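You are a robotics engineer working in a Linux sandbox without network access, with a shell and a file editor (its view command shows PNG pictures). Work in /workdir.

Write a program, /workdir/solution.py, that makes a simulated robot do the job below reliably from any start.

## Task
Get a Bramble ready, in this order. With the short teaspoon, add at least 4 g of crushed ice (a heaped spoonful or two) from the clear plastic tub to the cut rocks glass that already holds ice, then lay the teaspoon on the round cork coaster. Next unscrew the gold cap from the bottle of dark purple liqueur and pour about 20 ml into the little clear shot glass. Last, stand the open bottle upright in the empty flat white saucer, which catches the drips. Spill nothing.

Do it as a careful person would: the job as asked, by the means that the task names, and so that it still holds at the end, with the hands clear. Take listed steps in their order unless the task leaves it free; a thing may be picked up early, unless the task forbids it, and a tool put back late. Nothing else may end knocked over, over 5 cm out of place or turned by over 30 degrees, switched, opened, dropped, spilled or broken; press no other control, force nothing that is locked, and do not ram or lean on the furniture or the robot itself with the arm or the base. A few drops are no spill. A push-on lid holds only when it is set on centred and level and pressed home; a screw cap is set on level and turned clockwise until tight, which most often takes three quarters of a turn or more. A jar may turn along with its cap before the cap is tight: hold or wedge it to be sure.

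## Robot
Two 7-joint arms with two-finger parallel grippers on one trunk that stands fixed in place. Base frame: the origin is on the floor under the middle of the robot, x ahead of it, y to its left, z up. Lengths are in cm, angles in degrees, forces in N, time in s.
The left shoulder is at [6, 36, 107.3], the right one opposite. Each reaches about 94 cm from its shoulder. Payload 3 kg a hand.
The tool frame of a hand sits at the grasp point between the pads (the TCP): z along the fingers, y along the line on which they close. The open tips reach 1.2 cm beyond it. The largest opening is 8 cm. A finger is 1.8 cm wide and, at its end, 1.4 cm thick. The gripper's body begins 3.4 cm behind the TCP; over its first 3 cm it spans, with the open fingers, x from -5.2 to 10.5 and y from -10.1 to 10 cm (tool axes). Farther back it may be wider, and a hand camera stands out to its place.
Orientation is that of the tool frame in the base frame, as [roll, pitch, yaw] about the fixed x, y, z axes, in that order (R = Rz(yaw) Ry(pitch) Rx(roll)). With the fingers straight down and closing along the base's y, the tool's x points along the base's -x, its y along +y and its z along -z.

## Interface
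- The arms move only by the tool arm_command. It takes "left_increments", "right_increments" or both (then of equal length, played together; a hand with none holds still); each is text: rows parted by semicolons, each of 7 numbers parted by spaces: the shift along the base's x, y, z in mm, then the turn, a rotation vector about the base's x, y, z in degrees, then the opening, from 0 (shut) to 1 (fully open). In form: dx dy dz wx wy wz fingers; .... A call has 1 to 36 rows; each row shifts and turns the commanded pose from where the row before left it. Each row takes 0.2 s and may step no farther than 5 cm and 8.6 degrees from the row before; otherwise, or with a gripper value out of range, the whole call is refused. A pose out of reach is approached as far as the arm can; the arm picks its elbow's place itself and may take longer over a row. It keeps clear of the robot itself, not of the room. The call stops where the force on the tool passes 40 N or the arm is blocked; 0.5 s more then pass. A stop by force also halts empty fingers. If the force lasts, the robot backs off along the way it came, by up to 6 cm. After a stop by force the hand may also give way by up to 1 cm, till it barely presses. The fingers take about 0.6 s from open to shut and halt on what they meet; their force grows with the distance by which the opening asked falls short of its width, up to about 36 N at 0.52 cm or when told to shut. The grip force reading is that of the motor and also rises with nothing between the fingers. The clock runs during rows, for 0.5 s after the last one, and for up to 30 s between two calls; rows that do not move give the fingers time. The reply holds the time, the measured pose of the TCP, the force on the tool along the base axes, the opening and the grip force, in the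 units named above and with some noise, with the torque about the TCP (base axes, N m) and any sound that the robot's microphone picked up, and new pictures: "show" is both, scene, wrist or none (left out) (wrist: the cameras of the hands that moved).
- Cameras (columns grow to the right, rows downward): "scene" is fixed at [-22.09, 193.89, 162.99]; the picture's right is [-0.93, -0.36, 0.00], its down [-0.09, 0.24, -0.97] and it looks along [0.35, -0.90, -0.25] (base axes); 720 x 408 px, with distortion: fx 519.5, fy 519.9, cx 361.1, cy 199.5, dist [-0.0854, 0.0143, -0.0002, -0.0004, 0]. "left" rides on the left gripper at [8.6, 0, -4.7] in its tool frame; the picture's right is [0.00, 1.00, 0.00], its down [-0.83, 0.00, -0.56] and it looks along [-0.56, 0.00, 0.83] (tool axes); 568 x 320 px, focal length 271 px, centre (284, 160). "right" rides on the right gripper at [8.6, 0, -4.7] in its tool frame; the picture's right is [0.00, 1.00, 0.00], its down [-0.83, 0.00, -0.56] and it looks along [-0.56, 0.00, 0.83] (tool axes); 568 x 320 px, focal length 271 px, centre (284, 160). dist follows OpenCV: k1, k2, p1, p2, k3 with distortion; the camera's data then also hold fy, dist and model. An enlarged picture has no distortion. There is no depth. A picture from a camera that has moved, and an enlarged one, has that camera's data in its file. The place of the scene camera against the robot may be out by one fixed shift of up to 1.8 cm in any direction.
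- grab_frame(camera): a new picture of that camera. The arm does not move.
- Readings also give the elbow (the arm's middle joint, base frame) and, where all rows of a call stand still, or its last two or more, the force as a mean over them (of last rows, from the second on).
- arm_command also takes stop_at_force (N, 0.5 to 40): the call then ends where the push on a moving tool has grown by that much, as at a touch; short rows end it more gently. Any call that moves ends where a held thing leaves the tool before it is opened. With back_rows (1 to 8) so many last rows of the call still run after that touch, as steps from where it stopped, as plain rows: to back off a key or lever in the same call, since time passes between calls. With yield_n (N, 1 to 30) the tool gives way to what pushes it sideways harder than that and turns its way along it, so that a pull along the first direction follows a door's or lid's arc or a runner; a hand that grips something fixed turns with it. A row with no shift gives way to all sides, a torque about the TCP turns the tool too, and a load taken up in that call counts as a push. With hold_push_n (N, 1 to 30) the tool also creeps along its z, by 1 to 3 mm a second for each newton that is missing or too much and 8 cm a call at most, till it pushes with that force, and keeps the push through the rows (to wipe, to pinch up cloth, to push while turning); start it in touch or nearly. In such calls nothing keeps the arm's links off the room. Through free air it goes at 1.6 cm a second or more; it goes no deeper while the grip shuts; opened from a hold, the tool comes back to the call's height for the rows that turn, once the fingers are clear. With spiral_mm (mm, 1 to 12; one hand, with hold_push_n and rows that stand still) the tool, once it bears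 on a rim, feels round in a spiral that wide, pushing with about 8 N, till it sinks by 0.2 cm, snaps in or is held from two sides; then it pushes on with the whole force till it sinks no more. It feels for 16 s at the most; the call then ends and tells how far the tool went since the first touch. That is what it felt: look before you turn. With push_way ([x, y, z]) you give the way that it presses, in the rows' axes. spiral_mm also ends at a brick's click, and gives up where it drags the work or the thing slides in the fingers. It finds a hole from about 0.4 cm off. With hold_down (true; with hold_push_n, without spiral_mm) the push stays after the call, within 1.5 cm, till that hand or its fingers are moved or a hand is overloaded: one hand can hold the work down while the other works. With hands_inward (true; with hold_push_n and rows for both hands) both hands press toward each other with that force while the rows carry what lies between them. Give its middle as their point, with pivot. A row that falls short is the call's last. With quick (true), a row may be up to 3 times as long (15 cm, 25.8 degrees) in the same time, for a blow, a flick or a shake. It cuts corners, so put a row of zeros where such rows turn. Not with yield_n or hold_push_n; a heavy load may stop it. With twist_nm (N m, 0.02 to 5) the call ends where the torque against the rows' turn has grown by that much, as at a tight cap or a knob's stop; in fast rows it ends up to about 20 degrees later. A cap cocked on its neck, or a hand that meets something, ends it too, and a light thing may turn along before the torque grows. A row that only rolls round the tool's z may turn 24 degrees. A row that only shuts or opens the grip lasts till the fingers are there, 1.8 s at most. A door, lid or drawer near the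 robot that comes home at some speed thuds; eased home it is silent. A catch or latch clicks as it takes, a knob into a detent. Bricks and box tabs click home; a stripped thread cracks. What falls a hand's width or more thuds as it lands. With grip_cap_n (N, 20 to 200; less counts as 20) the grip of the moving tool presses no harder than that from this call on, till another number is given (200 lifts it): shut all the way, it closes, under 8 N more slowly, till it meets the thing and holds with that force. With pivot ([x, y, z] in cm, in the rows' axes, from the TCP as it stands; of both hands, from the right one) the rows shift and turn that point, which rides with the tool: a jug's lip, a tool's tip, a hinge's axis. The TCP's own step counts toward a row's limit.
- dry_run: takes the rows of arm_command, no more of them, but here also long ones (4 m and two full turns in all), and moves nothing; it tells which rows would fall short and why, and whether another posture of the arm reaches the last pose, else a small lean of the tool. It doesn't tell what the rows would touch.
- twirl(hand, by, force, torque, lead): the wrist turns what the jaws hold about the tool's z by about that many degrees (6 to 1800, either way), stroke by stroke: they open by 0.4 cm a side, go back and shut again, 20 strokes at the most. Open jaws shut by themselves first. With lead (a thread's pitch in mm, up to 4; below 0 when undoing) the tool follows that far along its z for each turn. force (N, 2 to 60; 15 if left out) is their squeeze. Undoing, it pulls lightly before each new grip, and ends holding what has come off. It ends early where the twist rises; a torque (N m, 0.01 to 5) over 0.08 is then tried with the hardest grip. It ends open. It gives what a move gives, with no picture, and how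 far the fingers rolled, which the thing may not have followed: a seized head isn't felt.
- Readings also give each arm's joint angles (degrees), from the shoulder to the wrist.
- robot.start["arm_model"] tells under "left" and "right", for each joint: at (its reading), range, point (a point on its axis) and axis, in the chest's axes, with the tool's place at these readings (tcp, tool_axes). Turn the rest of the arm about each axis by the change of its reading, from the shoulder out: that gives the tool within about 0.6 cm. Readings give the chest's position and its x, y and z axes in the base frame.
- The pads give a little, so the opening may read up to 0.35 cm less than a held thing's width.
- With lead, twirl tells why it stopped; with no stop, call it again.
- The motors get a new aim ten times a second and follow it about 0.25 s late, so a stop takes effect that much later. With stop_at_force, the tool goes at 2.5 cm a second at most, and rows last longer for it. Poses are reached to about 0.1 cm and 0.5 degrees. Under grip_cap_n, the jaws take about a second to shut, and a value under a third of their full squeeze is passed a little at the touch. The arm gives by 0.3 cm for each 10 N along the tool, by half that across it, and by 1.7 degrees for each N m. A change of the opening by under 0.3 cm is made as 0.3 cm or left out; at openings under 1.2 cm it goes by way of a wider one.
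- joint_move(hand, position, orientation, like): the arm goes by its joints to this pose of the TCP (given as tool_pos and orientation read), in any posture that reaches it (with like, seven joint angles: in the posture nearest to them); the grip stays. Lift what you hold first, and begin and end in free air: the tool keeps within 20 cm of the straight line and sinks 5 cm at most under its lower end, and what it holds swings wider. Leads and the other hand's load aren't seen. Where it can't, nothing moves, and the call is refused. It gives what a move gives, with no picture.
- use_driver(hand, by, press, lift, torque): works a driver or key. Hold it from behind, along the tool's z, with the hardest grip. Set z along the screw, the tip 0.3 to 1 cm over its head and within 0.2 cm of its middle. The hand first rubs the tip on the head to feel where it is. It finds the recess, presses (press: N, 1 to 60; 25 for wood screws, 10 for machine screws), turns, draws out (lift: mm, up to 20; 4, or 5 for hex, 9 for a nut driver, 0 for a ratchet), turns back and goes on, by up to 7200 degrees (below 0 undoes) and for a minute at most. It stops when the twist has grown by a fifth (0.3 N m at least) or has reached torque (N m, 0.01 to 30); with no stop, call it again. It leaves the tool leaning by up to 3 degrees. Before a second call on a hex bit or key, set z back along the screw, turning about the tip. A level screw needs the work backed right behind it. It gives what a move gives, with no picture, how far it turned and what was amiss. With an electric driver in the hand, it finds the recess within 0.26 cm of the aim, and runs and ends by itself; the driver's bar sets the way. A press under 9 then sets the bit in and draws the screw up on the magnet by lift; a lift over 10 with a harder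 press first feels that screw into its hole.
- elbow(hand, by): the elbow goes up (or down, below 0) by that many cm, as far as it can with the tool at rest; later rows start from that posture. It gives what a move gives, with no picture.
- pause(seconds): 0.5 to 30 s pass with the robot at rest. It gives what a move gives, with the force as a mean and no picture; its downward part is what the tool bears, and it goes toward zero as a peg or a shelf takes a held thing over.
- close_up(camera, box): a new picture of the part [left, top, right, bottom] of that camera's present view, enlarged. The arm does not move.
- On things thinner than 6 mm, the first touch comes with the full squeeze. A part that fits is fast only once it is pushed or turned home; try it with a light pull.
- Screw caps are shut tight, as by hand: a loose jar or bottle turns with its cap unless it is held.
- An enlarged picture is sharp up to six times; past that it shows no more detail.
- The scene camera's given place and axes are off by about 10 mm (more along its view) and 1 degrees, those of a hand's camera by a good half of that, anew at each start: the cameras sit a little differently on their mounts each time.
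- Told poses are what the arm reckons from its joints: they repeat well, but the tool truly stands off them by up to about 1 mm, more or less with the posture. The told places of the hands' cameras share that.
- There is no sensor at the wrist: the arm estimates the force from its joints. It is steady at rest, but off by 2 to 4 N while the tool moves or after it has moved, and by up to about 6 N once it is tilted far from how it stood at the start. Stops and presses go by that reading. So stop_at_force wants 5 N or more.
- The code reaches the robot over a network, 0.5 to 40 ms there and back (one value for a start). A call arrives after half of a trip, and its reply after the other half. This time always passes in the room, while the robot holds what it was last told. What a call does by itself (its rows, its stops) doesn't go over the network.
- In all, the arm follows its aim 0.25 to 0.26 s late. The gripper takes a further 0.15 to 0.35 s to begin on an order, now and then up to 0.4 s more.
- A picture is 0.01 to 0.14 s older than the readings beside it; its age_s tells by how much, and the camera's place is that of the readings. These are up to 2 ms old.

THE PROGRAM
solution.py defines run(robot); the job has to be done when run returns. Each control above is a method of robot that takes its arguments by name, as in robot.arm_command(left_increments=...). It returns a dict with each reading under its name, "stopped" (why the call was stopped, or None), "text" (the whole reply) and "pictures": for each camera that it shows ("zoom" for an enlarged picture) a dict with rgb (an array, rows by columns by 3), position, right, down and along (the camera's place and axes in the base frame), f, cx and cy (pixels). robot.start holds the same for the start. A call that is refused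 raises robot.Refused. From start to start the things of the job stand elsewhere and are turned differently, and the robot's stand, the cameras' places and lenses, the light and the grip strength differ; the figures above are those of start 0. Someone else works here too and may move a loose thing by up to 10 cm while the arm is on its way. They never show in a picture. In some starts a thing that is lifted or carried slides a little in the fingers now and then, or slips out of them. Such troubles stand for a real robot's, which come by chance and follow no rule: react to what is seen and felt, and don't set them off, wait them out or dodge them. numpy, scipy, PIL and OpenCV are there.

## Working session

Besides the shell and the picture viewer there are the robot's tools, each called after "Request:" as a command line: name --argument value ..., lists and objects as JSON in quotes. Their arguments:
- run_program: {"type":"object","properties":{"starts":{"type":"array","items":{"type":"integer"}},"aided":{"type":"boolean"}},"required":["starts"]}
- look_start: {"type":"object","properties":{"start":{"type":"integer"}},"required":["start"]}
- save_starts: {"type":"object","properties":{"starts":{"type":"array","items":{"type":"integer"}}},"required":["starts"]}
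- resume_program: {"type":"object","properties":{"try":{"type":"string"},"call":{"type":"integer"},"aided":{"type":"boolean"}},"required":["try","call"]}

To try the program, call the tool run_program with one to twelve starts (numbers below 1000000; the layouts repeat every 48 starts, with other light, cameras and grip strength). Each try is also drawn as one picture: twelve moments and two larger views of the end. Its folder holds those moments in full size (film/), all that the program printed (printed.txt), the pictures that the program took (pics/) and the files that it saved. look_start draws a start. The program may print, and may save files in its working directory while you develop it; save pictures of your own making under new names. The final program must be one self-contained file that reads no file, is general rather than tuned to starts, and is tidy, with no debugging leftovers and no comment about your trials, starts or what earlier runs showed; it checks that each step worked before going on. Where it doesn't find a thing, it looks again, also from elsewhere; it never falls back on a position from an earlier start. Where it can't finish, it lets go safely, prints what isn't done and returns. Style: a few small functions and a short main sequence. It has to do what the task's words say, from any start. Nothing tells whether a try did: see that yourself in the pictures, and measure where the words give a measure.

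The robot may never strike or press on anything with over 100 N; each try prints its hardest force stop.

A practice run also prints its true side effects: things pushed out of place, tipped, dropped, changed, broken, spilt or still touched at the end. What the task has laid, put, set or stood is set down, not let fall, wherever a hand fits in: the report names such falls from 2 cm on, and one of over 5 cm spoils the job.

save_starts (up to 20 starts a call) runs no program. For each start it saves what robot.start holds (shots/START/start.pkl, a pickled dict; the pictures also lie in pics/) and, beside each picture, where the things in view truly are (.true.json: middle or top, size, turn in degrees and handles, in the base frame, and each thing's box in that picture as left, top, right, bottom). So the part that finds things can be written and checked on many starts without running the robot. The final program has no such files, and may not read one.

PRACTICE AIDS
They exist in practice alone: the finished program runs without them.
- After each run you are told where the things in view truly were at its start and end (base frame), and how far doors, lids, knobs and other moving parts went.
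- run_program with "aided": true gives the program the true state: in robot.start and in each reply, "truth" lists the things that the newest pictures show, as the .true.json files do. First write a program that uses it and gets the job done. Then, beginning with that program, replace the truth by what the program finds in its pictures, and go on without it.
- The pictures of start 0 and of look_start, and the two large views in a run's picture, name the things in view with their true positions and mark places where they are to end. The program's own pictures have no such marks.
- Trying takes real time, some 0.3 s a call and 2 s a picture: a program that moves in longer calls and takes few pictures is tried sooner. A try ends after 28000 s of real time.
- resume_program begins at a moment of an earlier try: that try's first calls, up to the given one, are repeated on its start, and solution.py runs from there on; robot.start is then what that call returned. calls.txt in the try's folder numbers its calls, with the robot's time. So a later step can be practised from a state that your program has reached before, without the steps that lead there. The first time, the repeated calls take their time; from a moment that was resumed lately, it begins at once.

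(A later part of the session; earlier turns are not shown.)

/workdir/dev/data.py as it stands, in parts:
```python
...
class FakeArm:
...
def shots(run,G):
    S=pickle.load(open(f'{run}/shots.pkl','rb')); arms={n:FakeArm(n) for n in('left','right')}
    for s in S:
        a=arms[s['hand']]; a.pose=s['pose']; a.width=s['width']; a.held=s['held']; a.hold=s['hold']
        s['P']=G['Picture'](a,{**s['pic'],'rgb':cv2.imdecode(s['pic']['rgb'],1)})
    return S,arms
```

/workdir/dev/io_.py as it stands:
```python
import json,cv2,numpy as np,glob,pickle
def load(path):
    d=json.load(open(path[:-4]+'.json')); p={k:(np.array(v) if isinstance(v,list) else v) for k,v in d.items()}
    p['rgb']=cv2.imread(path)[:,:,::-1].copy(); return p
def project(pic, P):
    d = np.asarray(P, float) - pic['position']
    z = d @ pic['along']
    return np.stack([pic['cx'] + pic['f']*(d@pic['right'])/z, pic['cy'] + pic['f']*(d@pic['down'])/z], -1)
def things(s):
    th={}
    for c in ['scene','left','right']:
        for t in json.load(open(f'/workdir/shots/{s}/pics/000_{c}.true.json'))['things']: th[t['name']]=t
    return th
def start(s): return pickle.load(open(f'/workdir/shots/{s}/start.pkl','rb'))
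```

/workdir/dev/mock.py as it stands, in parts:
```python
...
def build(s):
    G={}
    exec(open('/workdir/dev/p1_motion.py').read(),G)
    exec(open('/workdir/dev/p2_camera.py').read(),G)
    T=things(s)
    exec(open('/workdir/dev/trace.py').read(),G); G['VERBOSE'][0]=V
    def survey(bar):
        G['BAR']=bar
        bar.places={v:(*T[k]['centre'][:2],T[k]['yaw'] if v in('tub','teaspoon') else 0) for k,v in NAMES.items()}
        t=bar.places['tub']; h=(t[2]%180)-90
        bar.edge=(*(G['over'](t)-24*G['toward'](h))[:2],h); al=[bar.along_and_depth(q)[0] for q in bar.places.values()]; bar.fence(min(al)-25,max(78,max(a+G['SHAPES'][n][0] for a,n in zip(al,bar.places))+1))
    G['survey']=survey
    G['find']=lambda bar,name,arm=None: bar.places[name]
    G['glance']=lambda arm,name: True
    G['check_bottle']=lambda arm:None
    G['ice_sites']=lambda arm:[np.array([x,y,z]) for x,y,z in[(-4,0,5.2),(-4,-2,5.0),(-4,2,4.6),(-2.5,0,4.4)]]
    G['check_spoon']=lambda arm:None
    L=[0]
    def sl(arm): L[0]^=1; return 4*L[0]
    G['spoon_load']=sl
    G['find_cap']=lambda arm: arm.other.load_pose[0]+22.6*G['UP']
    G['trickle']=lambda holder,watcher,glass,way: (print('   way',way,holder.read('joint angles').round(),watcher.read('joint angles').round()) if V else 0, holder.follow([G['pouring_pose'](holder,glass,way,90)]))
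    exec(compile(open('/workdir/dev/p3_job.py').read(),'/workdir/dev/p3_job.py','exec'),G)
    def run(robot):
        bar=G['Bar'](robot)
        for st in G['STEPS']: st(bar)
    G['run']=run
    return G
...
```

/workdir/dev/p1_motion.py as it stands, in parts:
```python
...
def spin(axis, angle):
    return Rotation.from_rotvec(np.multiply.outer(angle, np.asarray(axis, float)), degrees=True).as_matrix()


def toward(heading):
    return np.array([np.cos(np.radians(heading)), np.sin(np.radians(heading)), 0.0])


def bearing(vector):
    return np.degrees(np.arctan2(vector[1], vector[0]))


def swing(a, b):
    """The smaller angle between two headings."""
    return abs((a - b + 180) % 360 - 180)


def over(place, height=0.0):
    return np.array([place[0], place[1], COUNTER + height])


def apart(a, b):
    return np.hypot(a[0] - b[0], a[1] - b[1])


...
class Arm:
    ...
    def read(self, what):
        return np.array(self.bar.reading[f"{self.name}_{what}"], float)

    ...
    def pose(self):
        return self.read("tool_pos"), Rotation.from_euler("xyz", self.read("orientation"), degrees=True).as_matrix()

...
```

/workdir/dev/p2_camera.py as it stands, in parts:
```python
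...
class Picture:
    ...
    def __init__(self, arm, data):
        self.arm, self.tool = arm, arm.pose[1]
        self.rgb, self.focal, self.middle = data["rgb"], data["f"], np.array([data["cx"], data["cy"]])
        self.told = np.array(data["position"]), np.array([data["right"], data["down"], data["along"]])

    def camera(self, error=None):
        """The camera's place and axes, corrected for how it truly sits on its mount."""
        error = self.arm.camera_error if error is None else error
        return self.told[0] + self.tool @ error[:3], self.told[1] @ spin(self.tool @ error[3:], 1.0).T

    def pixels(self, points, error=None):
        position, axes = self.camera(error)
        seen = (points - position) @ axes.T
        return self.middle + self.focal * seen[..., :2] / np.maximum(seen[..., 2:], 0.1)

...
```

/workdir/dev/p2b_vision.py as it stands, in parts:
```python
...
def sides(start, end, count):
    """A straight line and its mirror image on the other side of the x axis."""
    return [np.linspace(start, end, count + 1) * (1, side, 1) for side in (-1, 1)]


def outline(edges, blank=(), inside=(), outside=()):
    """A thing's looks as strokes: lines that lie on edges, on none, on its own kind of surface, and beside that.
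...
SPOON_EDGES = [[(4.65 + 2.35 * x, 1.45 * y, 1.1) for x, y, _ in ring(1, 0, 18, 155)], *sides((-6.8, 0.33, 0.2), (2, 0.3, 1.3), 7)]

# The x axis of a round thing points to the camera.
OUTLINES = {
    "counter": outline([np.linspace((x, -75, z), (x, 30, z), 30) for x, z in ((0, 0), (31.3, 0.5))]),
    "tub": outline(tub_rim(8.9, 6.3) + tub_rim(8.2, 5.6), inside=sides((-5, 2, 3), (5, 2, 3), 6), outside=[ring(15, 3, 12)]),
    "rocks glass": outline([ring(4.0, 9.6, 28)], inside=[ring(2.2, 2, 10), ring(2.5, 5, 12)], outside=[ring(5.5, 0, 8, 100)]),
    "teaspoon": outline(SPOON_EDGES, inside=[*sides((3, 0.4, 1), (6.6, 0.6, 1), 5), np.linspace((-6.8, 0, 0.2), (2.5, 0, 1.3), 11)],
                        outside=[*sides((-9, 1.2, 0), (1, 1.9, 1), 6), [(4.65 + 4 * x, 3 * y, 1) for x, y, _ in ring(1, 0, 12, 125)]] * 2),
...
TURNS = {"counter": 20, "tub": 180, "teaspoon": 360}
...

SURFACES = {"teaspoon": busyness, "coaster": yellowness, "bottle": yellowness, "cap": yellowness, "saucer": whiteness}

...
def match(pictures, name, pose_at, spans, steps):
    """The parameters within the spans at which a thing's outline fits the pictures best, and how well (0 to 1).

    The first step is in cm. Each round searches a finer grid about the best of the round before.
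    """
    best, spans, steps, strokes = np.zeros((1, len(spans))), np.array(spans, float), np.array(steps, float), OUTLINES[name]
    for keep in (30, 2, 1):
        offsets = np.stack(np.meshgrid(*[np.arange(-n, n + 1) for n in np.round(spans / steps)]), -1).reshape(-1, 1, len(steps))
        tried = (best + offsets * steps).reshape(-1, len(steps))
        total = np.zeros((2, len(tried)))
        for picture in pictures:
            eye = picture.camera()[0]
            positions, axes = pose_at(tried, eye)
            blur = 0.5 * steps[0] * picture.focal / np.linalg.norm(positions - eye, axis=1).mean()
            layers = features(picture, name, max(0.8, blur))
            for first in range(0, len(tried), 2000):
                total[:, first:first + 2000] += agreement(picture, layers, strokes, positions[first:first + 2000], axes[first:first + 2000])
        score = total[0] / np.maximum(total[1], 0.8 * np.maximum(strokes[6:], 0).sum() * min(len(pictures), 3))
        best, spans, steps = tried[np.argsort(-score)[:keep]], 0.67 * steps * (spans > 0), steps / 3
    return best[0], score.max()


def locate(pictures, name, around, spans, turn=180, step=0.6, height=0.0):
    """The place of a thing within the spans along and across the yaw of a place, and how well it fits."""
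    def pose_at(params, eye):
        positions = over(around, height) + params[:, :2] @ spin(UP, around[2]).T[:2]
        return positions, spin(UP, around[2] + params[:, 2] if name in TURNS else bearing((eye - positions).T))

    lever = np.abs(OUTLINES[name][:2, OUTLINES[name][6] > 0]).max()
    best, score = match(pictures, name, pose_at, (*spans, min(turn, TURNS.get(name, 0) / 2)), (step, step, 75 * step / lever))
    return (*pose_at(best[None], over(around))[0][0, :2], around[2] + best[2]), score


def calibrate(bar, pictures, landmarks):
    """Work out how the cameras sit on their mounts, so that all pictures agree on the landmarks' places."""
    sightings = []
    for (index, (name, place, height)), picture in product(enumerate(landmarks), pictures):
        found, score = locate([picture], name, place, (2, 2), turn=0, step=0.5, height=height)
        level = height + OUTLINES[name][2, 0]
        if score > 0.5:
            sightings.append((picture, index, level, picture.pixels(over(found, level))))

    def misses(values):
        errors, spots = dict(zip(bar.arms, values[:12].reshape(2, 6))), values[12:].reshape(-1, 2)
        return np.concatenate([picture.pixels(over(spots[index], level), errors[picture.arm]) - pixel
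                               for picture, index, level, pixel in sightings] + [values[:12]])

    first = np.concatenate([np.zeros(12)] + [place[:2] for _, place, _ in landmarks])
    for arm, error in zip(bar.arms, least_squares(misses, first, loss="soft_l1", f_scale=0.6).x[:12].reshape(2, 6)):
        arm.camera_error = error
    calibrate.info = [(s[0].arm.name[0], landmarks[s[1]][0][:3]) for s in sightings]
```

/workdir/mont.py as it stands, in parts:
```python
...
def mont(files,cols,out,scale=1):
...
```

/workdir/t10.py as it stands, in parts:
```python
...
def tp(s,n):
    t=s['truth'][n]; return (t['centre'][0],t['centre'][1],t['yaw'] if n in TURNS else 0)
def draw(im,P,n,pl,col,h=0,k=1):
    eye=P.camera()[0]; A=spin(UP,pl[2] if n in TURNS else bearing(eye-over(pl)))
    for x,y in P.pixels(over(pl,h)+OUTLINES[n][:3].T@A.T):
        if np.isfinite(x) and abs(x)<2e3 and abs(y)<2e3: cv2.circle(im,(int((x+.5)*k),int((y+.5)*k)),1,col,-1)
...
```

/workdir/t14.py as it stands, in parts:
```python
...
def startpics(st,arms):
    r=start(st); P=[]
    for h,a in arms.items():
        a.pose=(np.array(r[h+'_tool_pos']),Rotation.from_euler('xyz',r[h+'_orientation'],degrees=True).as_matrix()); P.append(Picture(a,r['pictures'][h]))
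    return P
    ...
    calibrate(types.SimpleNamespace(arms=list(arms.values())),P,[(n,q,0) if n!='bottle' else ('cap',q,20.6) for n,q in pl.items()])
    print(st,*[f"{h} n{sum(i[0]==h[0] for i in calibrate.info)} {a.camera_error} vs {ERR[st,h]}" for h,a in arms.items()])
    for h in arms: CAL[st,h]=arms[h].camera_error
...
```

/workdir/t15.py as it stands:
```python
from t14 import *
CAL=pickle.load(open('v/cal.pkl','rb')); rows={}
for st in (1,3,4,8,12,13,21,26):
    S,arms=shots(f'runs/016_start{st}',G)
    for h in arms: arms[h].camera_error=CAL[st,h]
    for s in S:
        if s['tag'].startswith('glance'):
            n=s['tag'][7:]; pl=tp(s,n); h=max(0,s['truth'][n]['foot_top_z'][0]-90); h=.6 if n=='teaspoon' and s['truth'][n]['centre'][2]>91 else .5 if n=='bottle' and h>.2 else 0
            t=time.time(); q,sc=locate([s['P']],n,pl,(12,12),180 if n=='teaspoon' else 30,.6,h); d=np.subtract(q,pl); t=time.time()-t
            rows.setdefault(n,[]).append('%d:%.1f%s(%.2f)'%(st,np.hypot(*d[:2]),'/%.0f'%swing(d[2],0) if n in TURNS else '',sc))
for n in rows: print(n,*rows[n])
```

View /workdir/v/a.png

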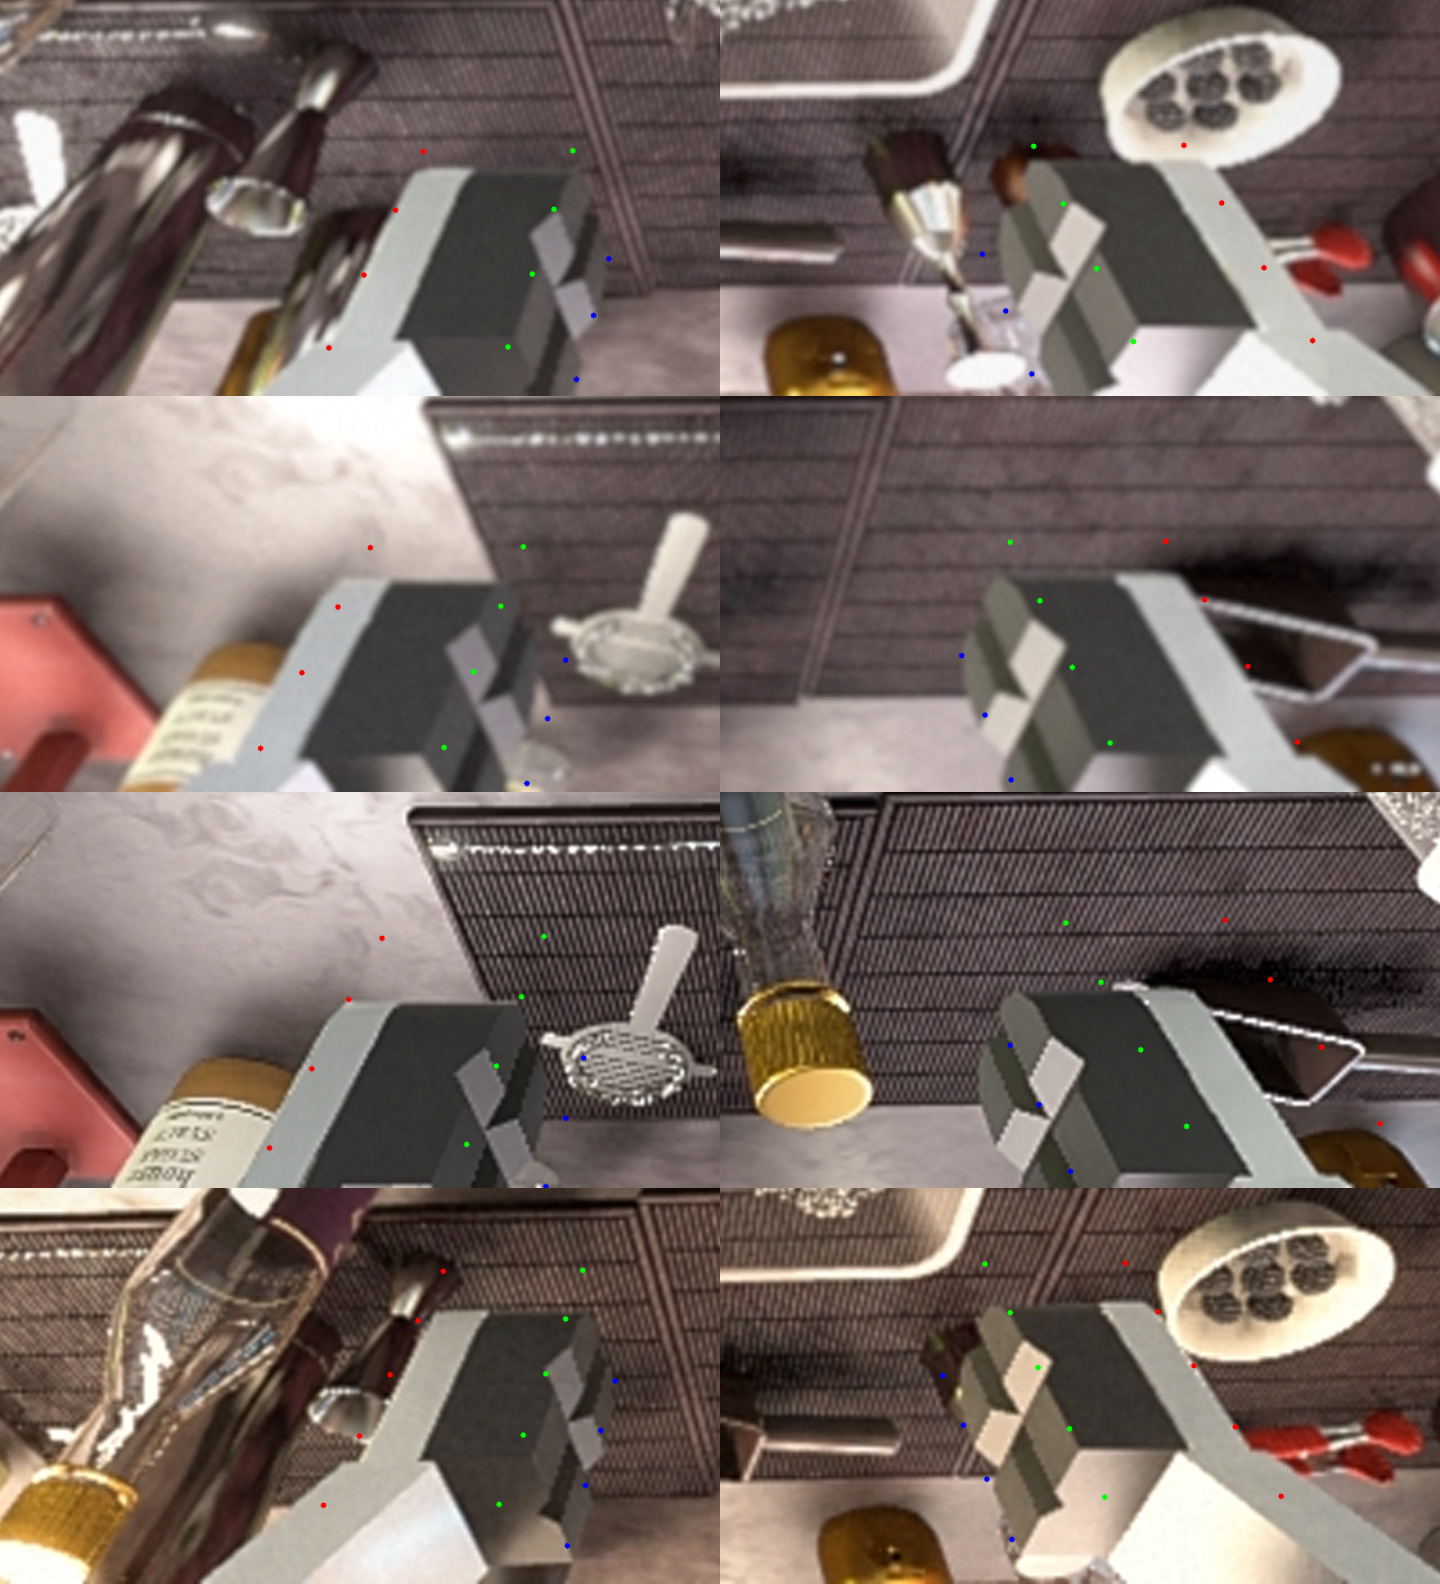

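```bash
cd /workdir; python3 - <<'E'
p='dev/p2b_vision.py'; s=open(p).read()
s=s.replace('''            eye = picture.camera()[0]
            positions, axes = pose_at(tried, eye)
            blur = 0.5 * steps[0] * picture.focal / np.linalg.norm(positions - eye, axis=1).mean()
''','''            positions, axes = pose_at(tried, picture)
            blur = 0.5 * steps[0] * picture.focal / np.linalg.norm(positions - picture.camera()[0], axis=1).mean()
''')
s=s.replace('''    def pose_at(params, eye):
        positions = over(around, height) + params[:, :2] @ spin(UP, around[2]).T[:2]
        return positions, spin(UP, around[2] + params[:, 2] if name in TURNS else bearing((eye - positions).T))
''','''    def pose_at(params, picture):
        positions = over(around, height) + params[:, :2] @ spin(UP, around[2]).T[:2]
        return positions, spin(UP, around[2] + params[:, 2] if name in TURNS else bearing((picture.camera()[0] - positions).T))
''')
s=s.replace("pose_at(best[None], over(around))[0][0, :2]","pose_at(best[None], pictures[0])[0][0, :2]")
open(p,'w').write(s)
p='dev/p2_camera.py'; s=open(p).read()
s=s.replace("self.arm, self.tool = arm, arm.pose[1]","self.arm, (self.tcp, self.tool) = arm, arm.pose")
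open(p,'w').write(s)
E
cat > t25.py <<'E'
from t14 import *
from scipy.optimize import minimize
PP=[]
for st in range(32):
    PP+=startpics(st,{h:FakeArm(h) for h in('left','right')})
def darkness(rgb,_): return 1-np.clip(np.log(cv2.GaussianBlur(rgb,(0,0),1).mean(2).astype(np.float32)+25)-4.3,0,1)
SURFACES['finger']=darkness
def model(yo,zb,yi,sl):
    L=lambda a,b,n:np.linspace((0,*a),(0,*b),n+1)
    return outline([L((0,-.1),(sl,zb+.1),6)]*2+[L((yo,-.2),(yo+sl,zb+.1),5),L((yi,0),(yo-.1,0),6),L((yi,zb),(-.1,zb),4)],inside=[L((-.25,-.2),(-.25,zb+.2),5)],outside=[L((.25,-.2),(.25,zb+.2),5)])
def fit(P,side):
    def pose_at(v,P): return P.tcp+(np.array([.9,5*side,.85])+np.c_[0*v[:,0],v])@P.tool.T, np.tile(P.tool*[1,side,1],(len(v),1,1))
    return match([P],'finger',pose_at,(1.2,1.5),(.1,.1))
if __name__=='__main__':
  for prm in ((.5,-1.55,-.75,0),(.45,-1.55,-.75,0),(.5,-1.65,-.75,0),(.5,-1.45,-.75,0),(.5,-1.55,-.75,.06),(.5,-1.55,-.75,-.06)):
    OUTLINES['finger']=model(*prm)
    R=np.array([[np.r_[fit(P,s)] for s in(-1,1)] for P in PP[:(64 if prm==(.5,-1.55,-.75,0) else 20)]])
    print(prm,R[:20].mean((0,1))[2],R.mean(0).ravel(),R.std(0).ravel(),R[...,2].min(),'diff sd',(R[:,0]-R[:,1]).std(0))
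E
python3 t25.py
```

```text
(0.5, -1.55, -0.75, 0) 0.8162651140774999 [ 0.05  0.12  0.77 -0.03  0.14  0.83] [0.48 0.49 0.06 0.53 0.48 0.06] 0.6231327652931213 diff sd [0.68 0.09 0.07]
(0.45, -1.55, -0.75, 0) 0.8061959285821233 [-0.02  0.12  0.78  0.07  0.13  0.84] [0.47 0.36 0.06 0.48 0.37 0.05] 0.673669159412384 diff sd [0.68 0.07 0.07]
(0.5, -1.65, -0.75, 0) 0.7912596898255767 [0.01 0.14 0.76 0.05 0.19 0.82] [0.46 0.37 0.07 0.48 0.39 0.07] 0.6177414655685425 diff sd [0.67 0.09 0.07]
(0.5, -1.45, -0.75, 0) 0.808729253070695 [0.02 0.09 0.78 0.04 0.08 0.84] [0.47 0.35 0.06 0.48 0.35 0.06] 0.6905097961425781 diff sd [0.68 0.1  0.06]
(0.5, -1.55, -0.75, 0.06) 0.818344535785062 [0.04 0.12 0.79 0.02 0.13 0.85] [0.47 0.37 0.06 0.48 0.37 0.05] 0.687654972076416 diff sd [0.67 0.07 0.07]
(0.5, -1.55, -0.75, -0.06) 0.8034663098199026 [-0.02  0.12  0.77  0.08  0.13  0.83] [0.47 0.36 0.07 0.48 0.36 0.05] 0.6352188587188721 diff sd [0.67 0.07 0.07]
```

```bash
cd /workdir; python3 - <<'E'
p='dev/p2b_vision.py'; s=open(p).read()
s=s.replace('''OUTLINES = {
''','''OUTLINES = {
    "finger": outline([np.linspace((0, *a), (0, *b), 6) for a, b in FINGER_EDGES], inside=[np.linspace((0, 0.25, -0.2), (0, 0.3, -1.3), 6)],
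                      outside=[np.linspace((0, -0.25, -0.2), (0, -0.2, -1.3), 6)]),
''')
s=s.replace('''
# The x axis of a round''','''
# The corner of an open finger's dark pad in the tool frame, and the edges (y, z) that lie about it.
FINGERTIP = np.array([0.9, 4.96, 0.97])
FINGER_EDGES = [((0, -0.1), (0.06, -1.45))] * 2 + [((0.5, -0.2), (0.56, -1.45)), ((-0.75, 0), (0.4, 0)), ((-0.75, -1.55), (-0.1, -1.55))]

# The x axis of a round''')
s=s.replace('''SURFACES = {"teaspoon": busyness,''','''def lightness(rgb, _):
    return np.clip(np.log(cv2.GaussianBlur(rgb, (0, 0), 1).mean(2, dtype=np.float32) + 25) - 4.3, 0, 1)


SURFACES = {"finger": lightness, "teaspoon": busyness,''')
i=s.index('def calibrate')
s=s[:i]+'''def fingertip(picture, side):
    """A fingertip's true place, and the pixel at which it shows."""
    tip, axes = picture.tcp + picture.tool @ (FINGERTIP * (1, side, 1)), picture.tool * (1, side, 1)
    shift, _ = match([picture], "finger", lambda params, _: (tip + params @ axes.T[1:], np.tile(axes, (len(params), 1, 1))), (1.5, 1.5), (0.1, 0.1))
    return tip, picture.pixels(tip + shift @ axes.T[1:])


def calibrate(bar, pictures, landmarks):
    """Work out how the cameras sit on their mounts, so that all pictures agree on the fingertips and the landmarks."""
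    sightings = [(picture, -1, *fingertip(picture, side)) for picture, side in product(pictures, (-1, 1))]
    for (index, (name, place, height)), picture in product(enumerate(landmarks), pictures):
        found, score = locate([picture], name, place, (2, 2), turn=0, step=0.5, height=height)
        level = height + OUTLINES[name][2, 0]
        if score > 0.5:
            sightings.append((picture, index, over(place, level), picture.pixels(over(found, level))))

    def misses(values):
        errors, shifts = dict(zip(bar.arms, values[:12].reshape(2, 6))), np.pad(values[12:].reshape(-1, 2), ((0, 1), (0, 1)))
        return np.concatenate([picture.pixels(point + shifts[index], errors[picture.arm]) - pixel
                               for picture, index, point, pixel in sightings] + [values[:12]])

    fitted = least_squares(misses, np.zeros(12 + 2 * len(landmarks)), loss="soft_l1", f_scale=0.6).x
    for arm, error in zip(bar.arms, fitted[:12].reshape(2, 6)):
        arm.camera_error = error
'''
open(p,'w').write(s)
p='t14.py'; s=open(p).read()
s=s.replace(" n{sum(i[0]==h[0] for i in calibrate.info)}","")
open(p,'w').write(s)
E
python3 t14.py; python3 t15.py; python3 t23.py
```

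```text
1 left [ 0.04  0.1  -0.17 -0.19 -0.27 -0.62] vs [-0.03  0.05 -0.21 -0.35 -0.1  -0.57] right [-0.36 -0.11 -0.2  -0.51  0.16  0.  ] vs [-0.14  0.31  0.29  0.06 -0.38  0.02]
    | tub 0.07/1 0.72 | rock 0.15 0.60 | teas 62.70/51 0.42 | coas 0.09 0.74 | bott 0.11 0.72 | shot 0.18 0.78 | sauc 0.13 0.62 | 33.2s
3 left [ 0.1  -0.86  0.21 -0.31 -0.99  0.37] vs [ 0.11 -0.78  0.29 -0.13 -1.05  0.31] right [ 0.31  0.04 -0.7   0.02 -0.   -0.02] vs [-0.7   0.16 -0.94  0.21  1.54 -0.18]
    | tub 0.05/1 0.65 | rock 0.31 0.57 | teas 0.07/2 0.48 | coas 0.07 0.77 | bott 0.23 0.73 | shot 0.08 0.79 | sauc 0.15 0.75 | 27.5s
4 left [ 0.93  0.09 -0.7  -0.11 -0.16 -0.23] vs [ 0.38  0.24 -0.6   0.29  0.63 -0.26] right [-0.26  0.3   0.39 -0.39 -0.92  0.  ] vs [ 0.15  0.9   0.61  0.32 -1.56  0.4 ]
    | tub 0.10/1 0.69 | rock 0.04 0.67 | teas 0.23/1 0.45 | coas 0.30 0.88 | bott 0.16 0.69 | shot 0.06 0.80 | sauc 0.12 0.88 | 25.4s
8 left [-0.21 -0.1   0.03 -0.83  0.58 -0.21] vs [-0.56 -0.4   0.07 -1.24  1.01 -0.12] right [-0.2  -0.21  0.46  0.32 -0.33  0.57] vs [-0.31 -0.33  0.32  0.01 -0.    0.63]
    | tub 0.18/0 0.72 | rock 0.22 0.60 | teas 0.04/0 0.42 | coas 0.01 0.72 | bott 0.14 0.72 | shot 0.03 0.71 | sauc 0.11 0.55 | 27.7s
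12 left [ 1.57 -0.22 -1.25 -0.89 -0.59 -0.58] vs [ 1.18 -0.35 -1.02 -0.69  0.07 -0.56] right [ 0.31  0.15  0.44  0.05 -0.48 -0.12] vs [ 0.58  0.64  0.74  0.6  -0.77  0.13]
    | tub 0.18/1 0.65 | rock 0.35 0.56 | teas 43.66/139 0.42 | coas 0.48 0.81 | bott 0.38 0.70 | shot 0.28 0.78 | sauc 0.24 0.68 | 31.7s
13 left [-0.17  0.01  0.31  0.1  -0.25 -0.01] vs [ 0.12 -0.33  0.6  -0.63 -1.08 -0.31] right [-0.2  -0.44  0.57 -0.47  0.3   0.5 ] vs [-0.8  -0.84  0.42 -0.81  0.94  0.26]
    | tub 0.28/1 0.71 | rock 0.14 0.65 | teas 33.95/6 0.40 | coas 0.23 0.77 | bott 0.08 0.72 | shot 0.11 0.77 | sauc 0.11 0.76 | 26.2s
21 left [ 0.17 -0.84 -0.62 -0.54  0.02  0.02] vs [-0.09 -0.6  -0.7  -0.23  0.32  0.59] right [ 0.76  0.1  -0.68 -0.07  0.24 -0.16] vs [ 0.43 -0.03 -0.56 -0.32  0.6  -0.23]
    | tub 0.23/1 0.70 | rock 0.49 0.55 | teas 0.14/0 0.50 | coas 0.38 0.76 | bott 0.30 0.70 | shot 0.21 0.76 | sauc 0.10 0.80 | 25.4s
26 left [ 0.71  0.05 -0.37  0.19  0.08 -0.5 ] vs [ 0.52  0.06 -0.26  0.32  0.07 -0.44] right [-0.26 -0.54 -0.26 -0.07  0.29  0.42] vs [-5.15 -0.78 -1.87 -0.01  7.89 -0.23]
    | tub 0.20/1 0.68 | rock 0.20 0.59 | teas 0.30/0 0.39 | coas 0.29 0.77 | bott 0.10 0.73 | shot 0.21 0.70 | sauc 0.07 0.74 | 26.0s
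teaspoon 1:0.1/1(0.60) 1:0.1/4(0.52) 1:0.1/1(0.57) 1:0.3/0(0.58) 1:0.1/3(0.52) 1:0.1/1(0.57) 3:0.1/1(0.61) 3:0.1/1(0.58) 3:0.2/2(0.58) 3:0.2/2(0.55) 3:0.1/1(0.43) 4:0.3/1(0.58) 4:0.3/0(0.58) 4:0.1/1(0.65) 4:0.1/0(0.71) 8:0.1/1(0.56) 8:0.1/1(0.59) 8:0.3/1(0.45) 12:1.0/4(0.58) 12:0.3/2(0.53) 12:0.1/4(0.52) 12:0.2/2(0.58) 12:10.6/141(0.29) 13:0.1/1(0.61) 13:0.2/1(0.58) 21:0.4/1(0.58) 21:0.3/1(0.66) 21:11.2/114(0.28) 26:0.1/1(0.57) 26:0.5/1(0.48) 26:0.7/5(0.49) 26:0.1/1(0.55)
tub 1:0.1/0(0.63) 1:0.3/1(0.50) 1:0.0/1(0.70) 1:0.1/0(0.62) 3:0.1/1(0.73) 3:0.2/1(0.60) 3:0.1/0(0.65) 3:0.2/0(0.58) 4:0.4/1(0.53) 4:0.1/2(0.47) 8:0.1/1(0.61) 8:0.1/1(0.48) 8:0.1/0(0.64) 8:0.5/0(0.45) 12:0.2/2(0.59) 12:0.2/4(0.56) 12:0.2/1(0.71) 12:0.3/0(0.69) 13:0.1/0(0.57) 13:0.1/0(0.54) 21:0.1/1(0.64) 21:0.2/0(0.40) 21:0.1/0(0.73) 21:0.1/1(0.52) 26:0.1/0(0.57) 26:0.1/1(0.51) 26:0.0/1(0.62) 26:0.0/2(0.53)
rocks glass 1:0.1(0.59) 1:0.1(0.68) 3:0.3(0.54) 3:0.1(0.66) 4:0.1(0.64) 8:0.2(0.48) 8:0.1(0.56) 12:0.3(0.59) 12:0.0(0.63) 13:0.2(0.52) 21:0.1(0.56) 21:0.1(0.61) 26:0.1(0.65) 26:0.1(0.78)
coaster 3:0.0(0.52) 3:0.1(0.50) 3:0.1(0.64) 8:0.2(0.43) 8:0.1(0.53) 8:0.1(0.58) 12:0.1(0.73) 12:0.1(0.63) 12:0.1(0.75) 21:0.0(0.62) 21:0.0(0.46) 21:0.1(0.69)
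bottle 3:0.8(0.64) 3:1.5(0.61) 3:0.1(0.51) 3:0.1(0.42) 3:0.7(0.79) 8:0.4(0.66) 8:0.1(0.63) 8:10.8(0.39) 8:14.3(0.35) 12:0.1(0.78) 12:0.4(0.80) 12:1.6(0.49) 12:0.8(0.42) 21:0.3(0.70) 21:0.3(0.63) 21:12.0(0.43) 21:10.4(0.44)
shot glass 3:0.0(0.86) 8:0.2(0.56) 12:0.2(0.80) 21:0.1(0.84)
saucer 3:0.1(0.88) 3:0.3(0.65)
1 54.5 [ -0.51   0.   -26.22] 0.53 centre err [-0.8   0.16  0.16] tilt 26 true 6 0.14s
1 83.8 [ 0.49 -0.09 -7.56] 0.58 centre err [ 0.38  0.14 -0.3 ] tilt 7 true 13 0.13s
1 113.8 [-1.38 -0.04 20.  ] 0.49 centre err [-0.87  0.14  1.23] tilt 20 true 13 0.11s
3 72.5 [ 0.11 -0.04 -0.44] 0.67 centre err [ 0.12  0.01 -0.05] tilt 0 true 3 0.10s
3 99.4 [ 0.69  0.09 -5.78] 0.59 centre err [ 0.58 -0.09 -0.13] tilt 6 true 3 0.10s
3 125.9 [ 0.58  0.07 -4.89] 0.57 centre err [ 0.48 -0.04 -0.12] tilt 5 true 3 0.10s
4 79.0 [-0.02  0.04  0.44] 0.67 centre err [-0.01 -0.18 -0.  ] tilt 1 true 2 0.10s
8 48.0 [ 0.02  0.   -1.78] 0.57 centre err [-0.    0.02 -0.07] tilt 2 true 1 0.11s
8 74.7 [ 0.11  0.   -5.78] 0.47 centre err [ 0.11 -0.04 -0.07] tilt 6 true 6 0.11s
8 101.7 [-0.07  0.   -8.44] 0.54 centre err [ 0.07 -0.01  0.06] tilt 8 true 4 0.11s
12 47.6 [-2.09  0.   22.67] 0.46 centre err [-2.39  0.05 -0.5 ] tilt 23 true 2 0.13s
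12 79.1 [ 0.51 -0.07 -6.22] 0.53 centre err [ 0.34  0.08 -0.1 ] tilt 6 true 13 0.12s
12 107.8 [ 0.47  0.22 -1.78] 0.43 centre err [0.38 0.05 0.46] tilt 2 true 89 0.11s
13 44.4 [ 0.04  0.   -1.33] 0.64 centre err [-0.   -0.03 -0.04] tilt 2 true 0 0.11s
13 71.5 [-0.33  0.    0.  ] 0.43 centre err [0.09 0.05 0.4 ] tilt 0 true 8 0.10s
21 43.8 [ 0.02 -0.07 -0.89] 0.69 centre err [-0.01  0.01  0.  ] tilt 1 true 3 0.11s
21 74.7 [ 0.2  -0.07 -2.67] 0.49 centre err [ 0.22  0.05 -0.13] tilt 2 true 3 0.11s
21 100.4 [-1.36 -0.11 16.44] 0.52 centre err [-0.92  0.02  0.97] tilt 16 true 3 0.12s
26 45.2 [-2.18  0.   25.78] 0.41 centre err [-2.47  0.02 -0.59] tilt 26 true 2 0.10s
26 75.7 [ 0.07  0.07 -0.44] 0.61 centre err [ 0.03 -0.01 -0.03] tilt 1 true 2 0.10s
26 105.4 [ 0.42 -0.04 -4.89] 0.60 centre err [ 0.31 -0.02 -0.16] tilt 5 true 2 0.10s
```

```bash
cd /workdir; cat > t26.py <<'E'
from t14 import *
CAL=pickle.load(open('v/cal.pkl','rb')); ims=[]
for st in (1,12,13):
    S,arms=shots(f'runs/016_start{st}',G); V=[s for s in S if s['tag']=='survey']; P=[s['P'] for s in V]+startpics(st,arms); e=V[0]['edge']
    for h in arms: arms[h].camera_error=CAL[st,h]
    c=over(e)+25*toward(e[2]-90)+17*toward(e[2]); mid=(*c[:2],e[2])
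    q,sc=locate(P,'teaspoon',mid,(17,60),step=.8); q2,sc2=locate(P,'teaspoon',tp(V[0],'teaspoon'),(2,2),10); print(st,q,sc,sc2,[round(locate([p],'teaspoon',q2,(.2,.2),1,.2)[1],2) for p in P])
    for p in (P[0],P[1],P[3]):
        im=p.rgb[...,::-1].copy(); draw(im,p,'teaspoon',q,(0,0,255)); ims.append(im[::-1,::-1].copy())
mont(ims,3,'v/a.png')
E
python3 t26.py
```

```text
1 (np.float64(43.28888888888889), np.float64(-38.82222222222222), np.float64(93.08150047726102)) 0.4207074198890571 0.35027257941576295 [np.float64(0.24), np.float64(0.54), np.float64(0.59), np.float64(0.19), np.float64(0.11), np.float64(0.0), np.float64(0.38), np.float64(0.25)]
12 (np.float64(53.410103488691476), np.float64(-11.351709408518037), np.float64(-97.9199128680759)) 0.41631007930378855 0.3142008748165397 [np.float64(0.09), np.float64(0.38), np.float64(0.46), np.float64(0.22), np.float64(0.0), np.float64(0.0), np.float64(0.36), np.float64(0.0)]
13 (np.float64(48.644444444444446), np.float64(-9.844444444444445), np.float64(-92.1218973795573)) 0.39792960573477576 0.4017572679233142 [np.float64(-0.01), np.float64(0.51), np.float64(0.29), np.float64(0.33), np.float64(0.14), np.float64(0.0), np.float64(0.44), np.float64(0.34)]
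```

View /workdir/v/a.png

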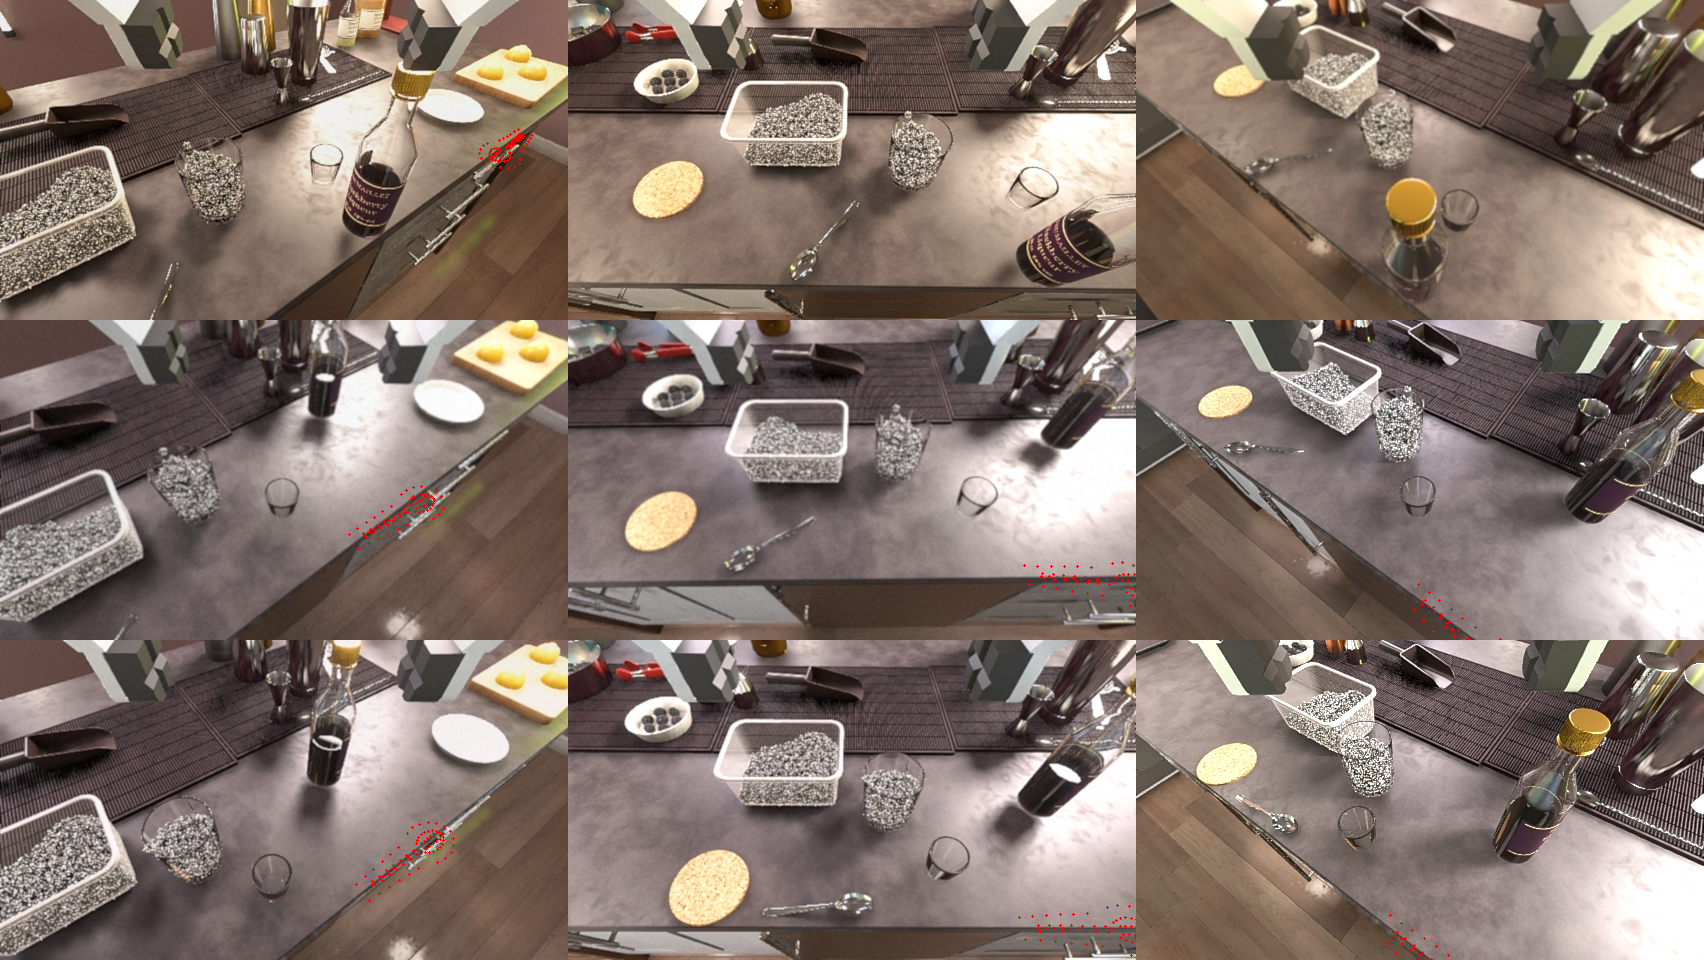

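```bash
cd /workdir; python3 - <<'E'
p='dev/p2b_vision.py'; s=open(p).read()
s=s.replace('''    "teaspoon": outline(SPOON_EDGES, inside=''','''    "teaspoon": outline(SPOON_EDGES, blank=sides((-14, 0.33, 0.2), (-8, 0.33, 0.2), 5) + sides((8, 0.33, 0.2), (13, 0.33, 0.2), 3),
                        inside=''')
open(p,'w').write(s)
E
cat > t27.py <<'E'
from t14 import *
CAL=pickle.load(open('v/cal.pkl','rb')); ims=[]
for st in (1,3,4,8,12,13,21,26):
    S,arms=shots(f'runs/016_start{st}',G); V=[s for s in S if s['tag']=='survey']; P=[s['P'] for s in V]+startpics(st,arms); e=V[0]['edge']
    for h in arms: arms[h].camera_error=CAL[st,h]
    mid=lambda a:(*(over(e)+a*toward(e[2]-90)+16*toward(e[2]))[:2],e[2])
    t=time.time(); q,sc=locate(P,'teaspoon',mid(10),(15,35),step=.8); t=time.time()-t; q2,sc2=locate(P,'teaspoon',mid(60),(17,35),step=.8)
    print(st,'%.2f %.0f %.2f  rival %.2f %.1fs'%(apart(q,tp(V[0],'teaspoon')),swing(q[2],tp(V[0],'teaspoon')[2]),sc,sc2,t))
E
python3 t27.py; python3 t15.py | head -1
```

```text
1 0.19 0 0.36  rival 0.33 7.7s
3 0.04 1 0.48  rival 0.32 6.0s
4 0.21 1 0.45  rival 0.37 8.3s
8 0.05 0 0.42  rival 0.32 6.7s
12 19.86 24 0.32  rival 0.35 7.0s
13 0.09 2 0.40  rival 0.40 6.0s
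21 0.20 0 0.50  rival 0.36 6.4s
26 0.83 6 0.38  rival 0.36 6.5s
teaspoon 1:0.1/1(0.61) 1:0.1/2(0.53) 1:0.1/1(0.57) 1:0.3/1(0.63) 1:0.1/3(0.52) 1:0.1/1(0.57) 3:0.1/1(0.61) 3:0.1/1(0.58) 3:0.2/2(0.59) 3:0.2/2(0.55) 3:0.1/1(0.42) 4:0.3/1(0.58) 4:0.3/0(0.58) 4:0.1/1(0.65) 4:0.1/0(0.71) 8:0.1/1(0.55) 8:0.1/1(0.58) 8:0.3/1(0.45) 12:1.0/4(0.59) 12:0.4/3(0.53) 12:0.1/4(0.51) 12:0.2/2(0.58) 12:14.1/50(0.28) 13:0.1/1(0.61) 13:0.2/1(0.58) 21:0.4/1(0.58) 21:0.3/1(0.66) 21:13.4/54(0.27) 26:0.2/3(0.58) 26:0.5/3(0.45) 26:0.7/5(0.49) 26:0.1/1(0.55)
```

```bash
cd /workdir; cat > t28.py <<'E'
from t14 import *
CAL=pickle.load(open('v/cal.pkl','rb')); ims=[]
for st in (3,8,12,21):
    S,arms=shots(f'runs/016_start{st}',G)
    for h in arms: arms[h].camera_error=CAL[st,h]
    for s in [s for s in S if s['tag']=='glance bottle'][:4]+[s for s in S if s['tag']=='check bottle'][:1]:
        P=s['P']; im=P.rgb[...,::-1].copy(); pl=tp(s,'bottle'); h=bearing(P.camera()[0]-over(pl))
        for z in range(0,23,2):
            for t,r in((0,3),(60,3),(-60,3)):
                x,y=P.pixels(over(pl,z)+r*toward(h+t))
                if abs(x)<2e3 and abs(y)<2e3: cv2.circle(im,(int(x+.5),int(y+.5)),2,(0,255,0) if z%10 else (0,0,255),-1)
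        ims.append(im[::-1,::-1][:,104:464].copy())
mont(ims,5,'v/a.png',.95)
E
python3 t28.py
```

```text
(no output)
```

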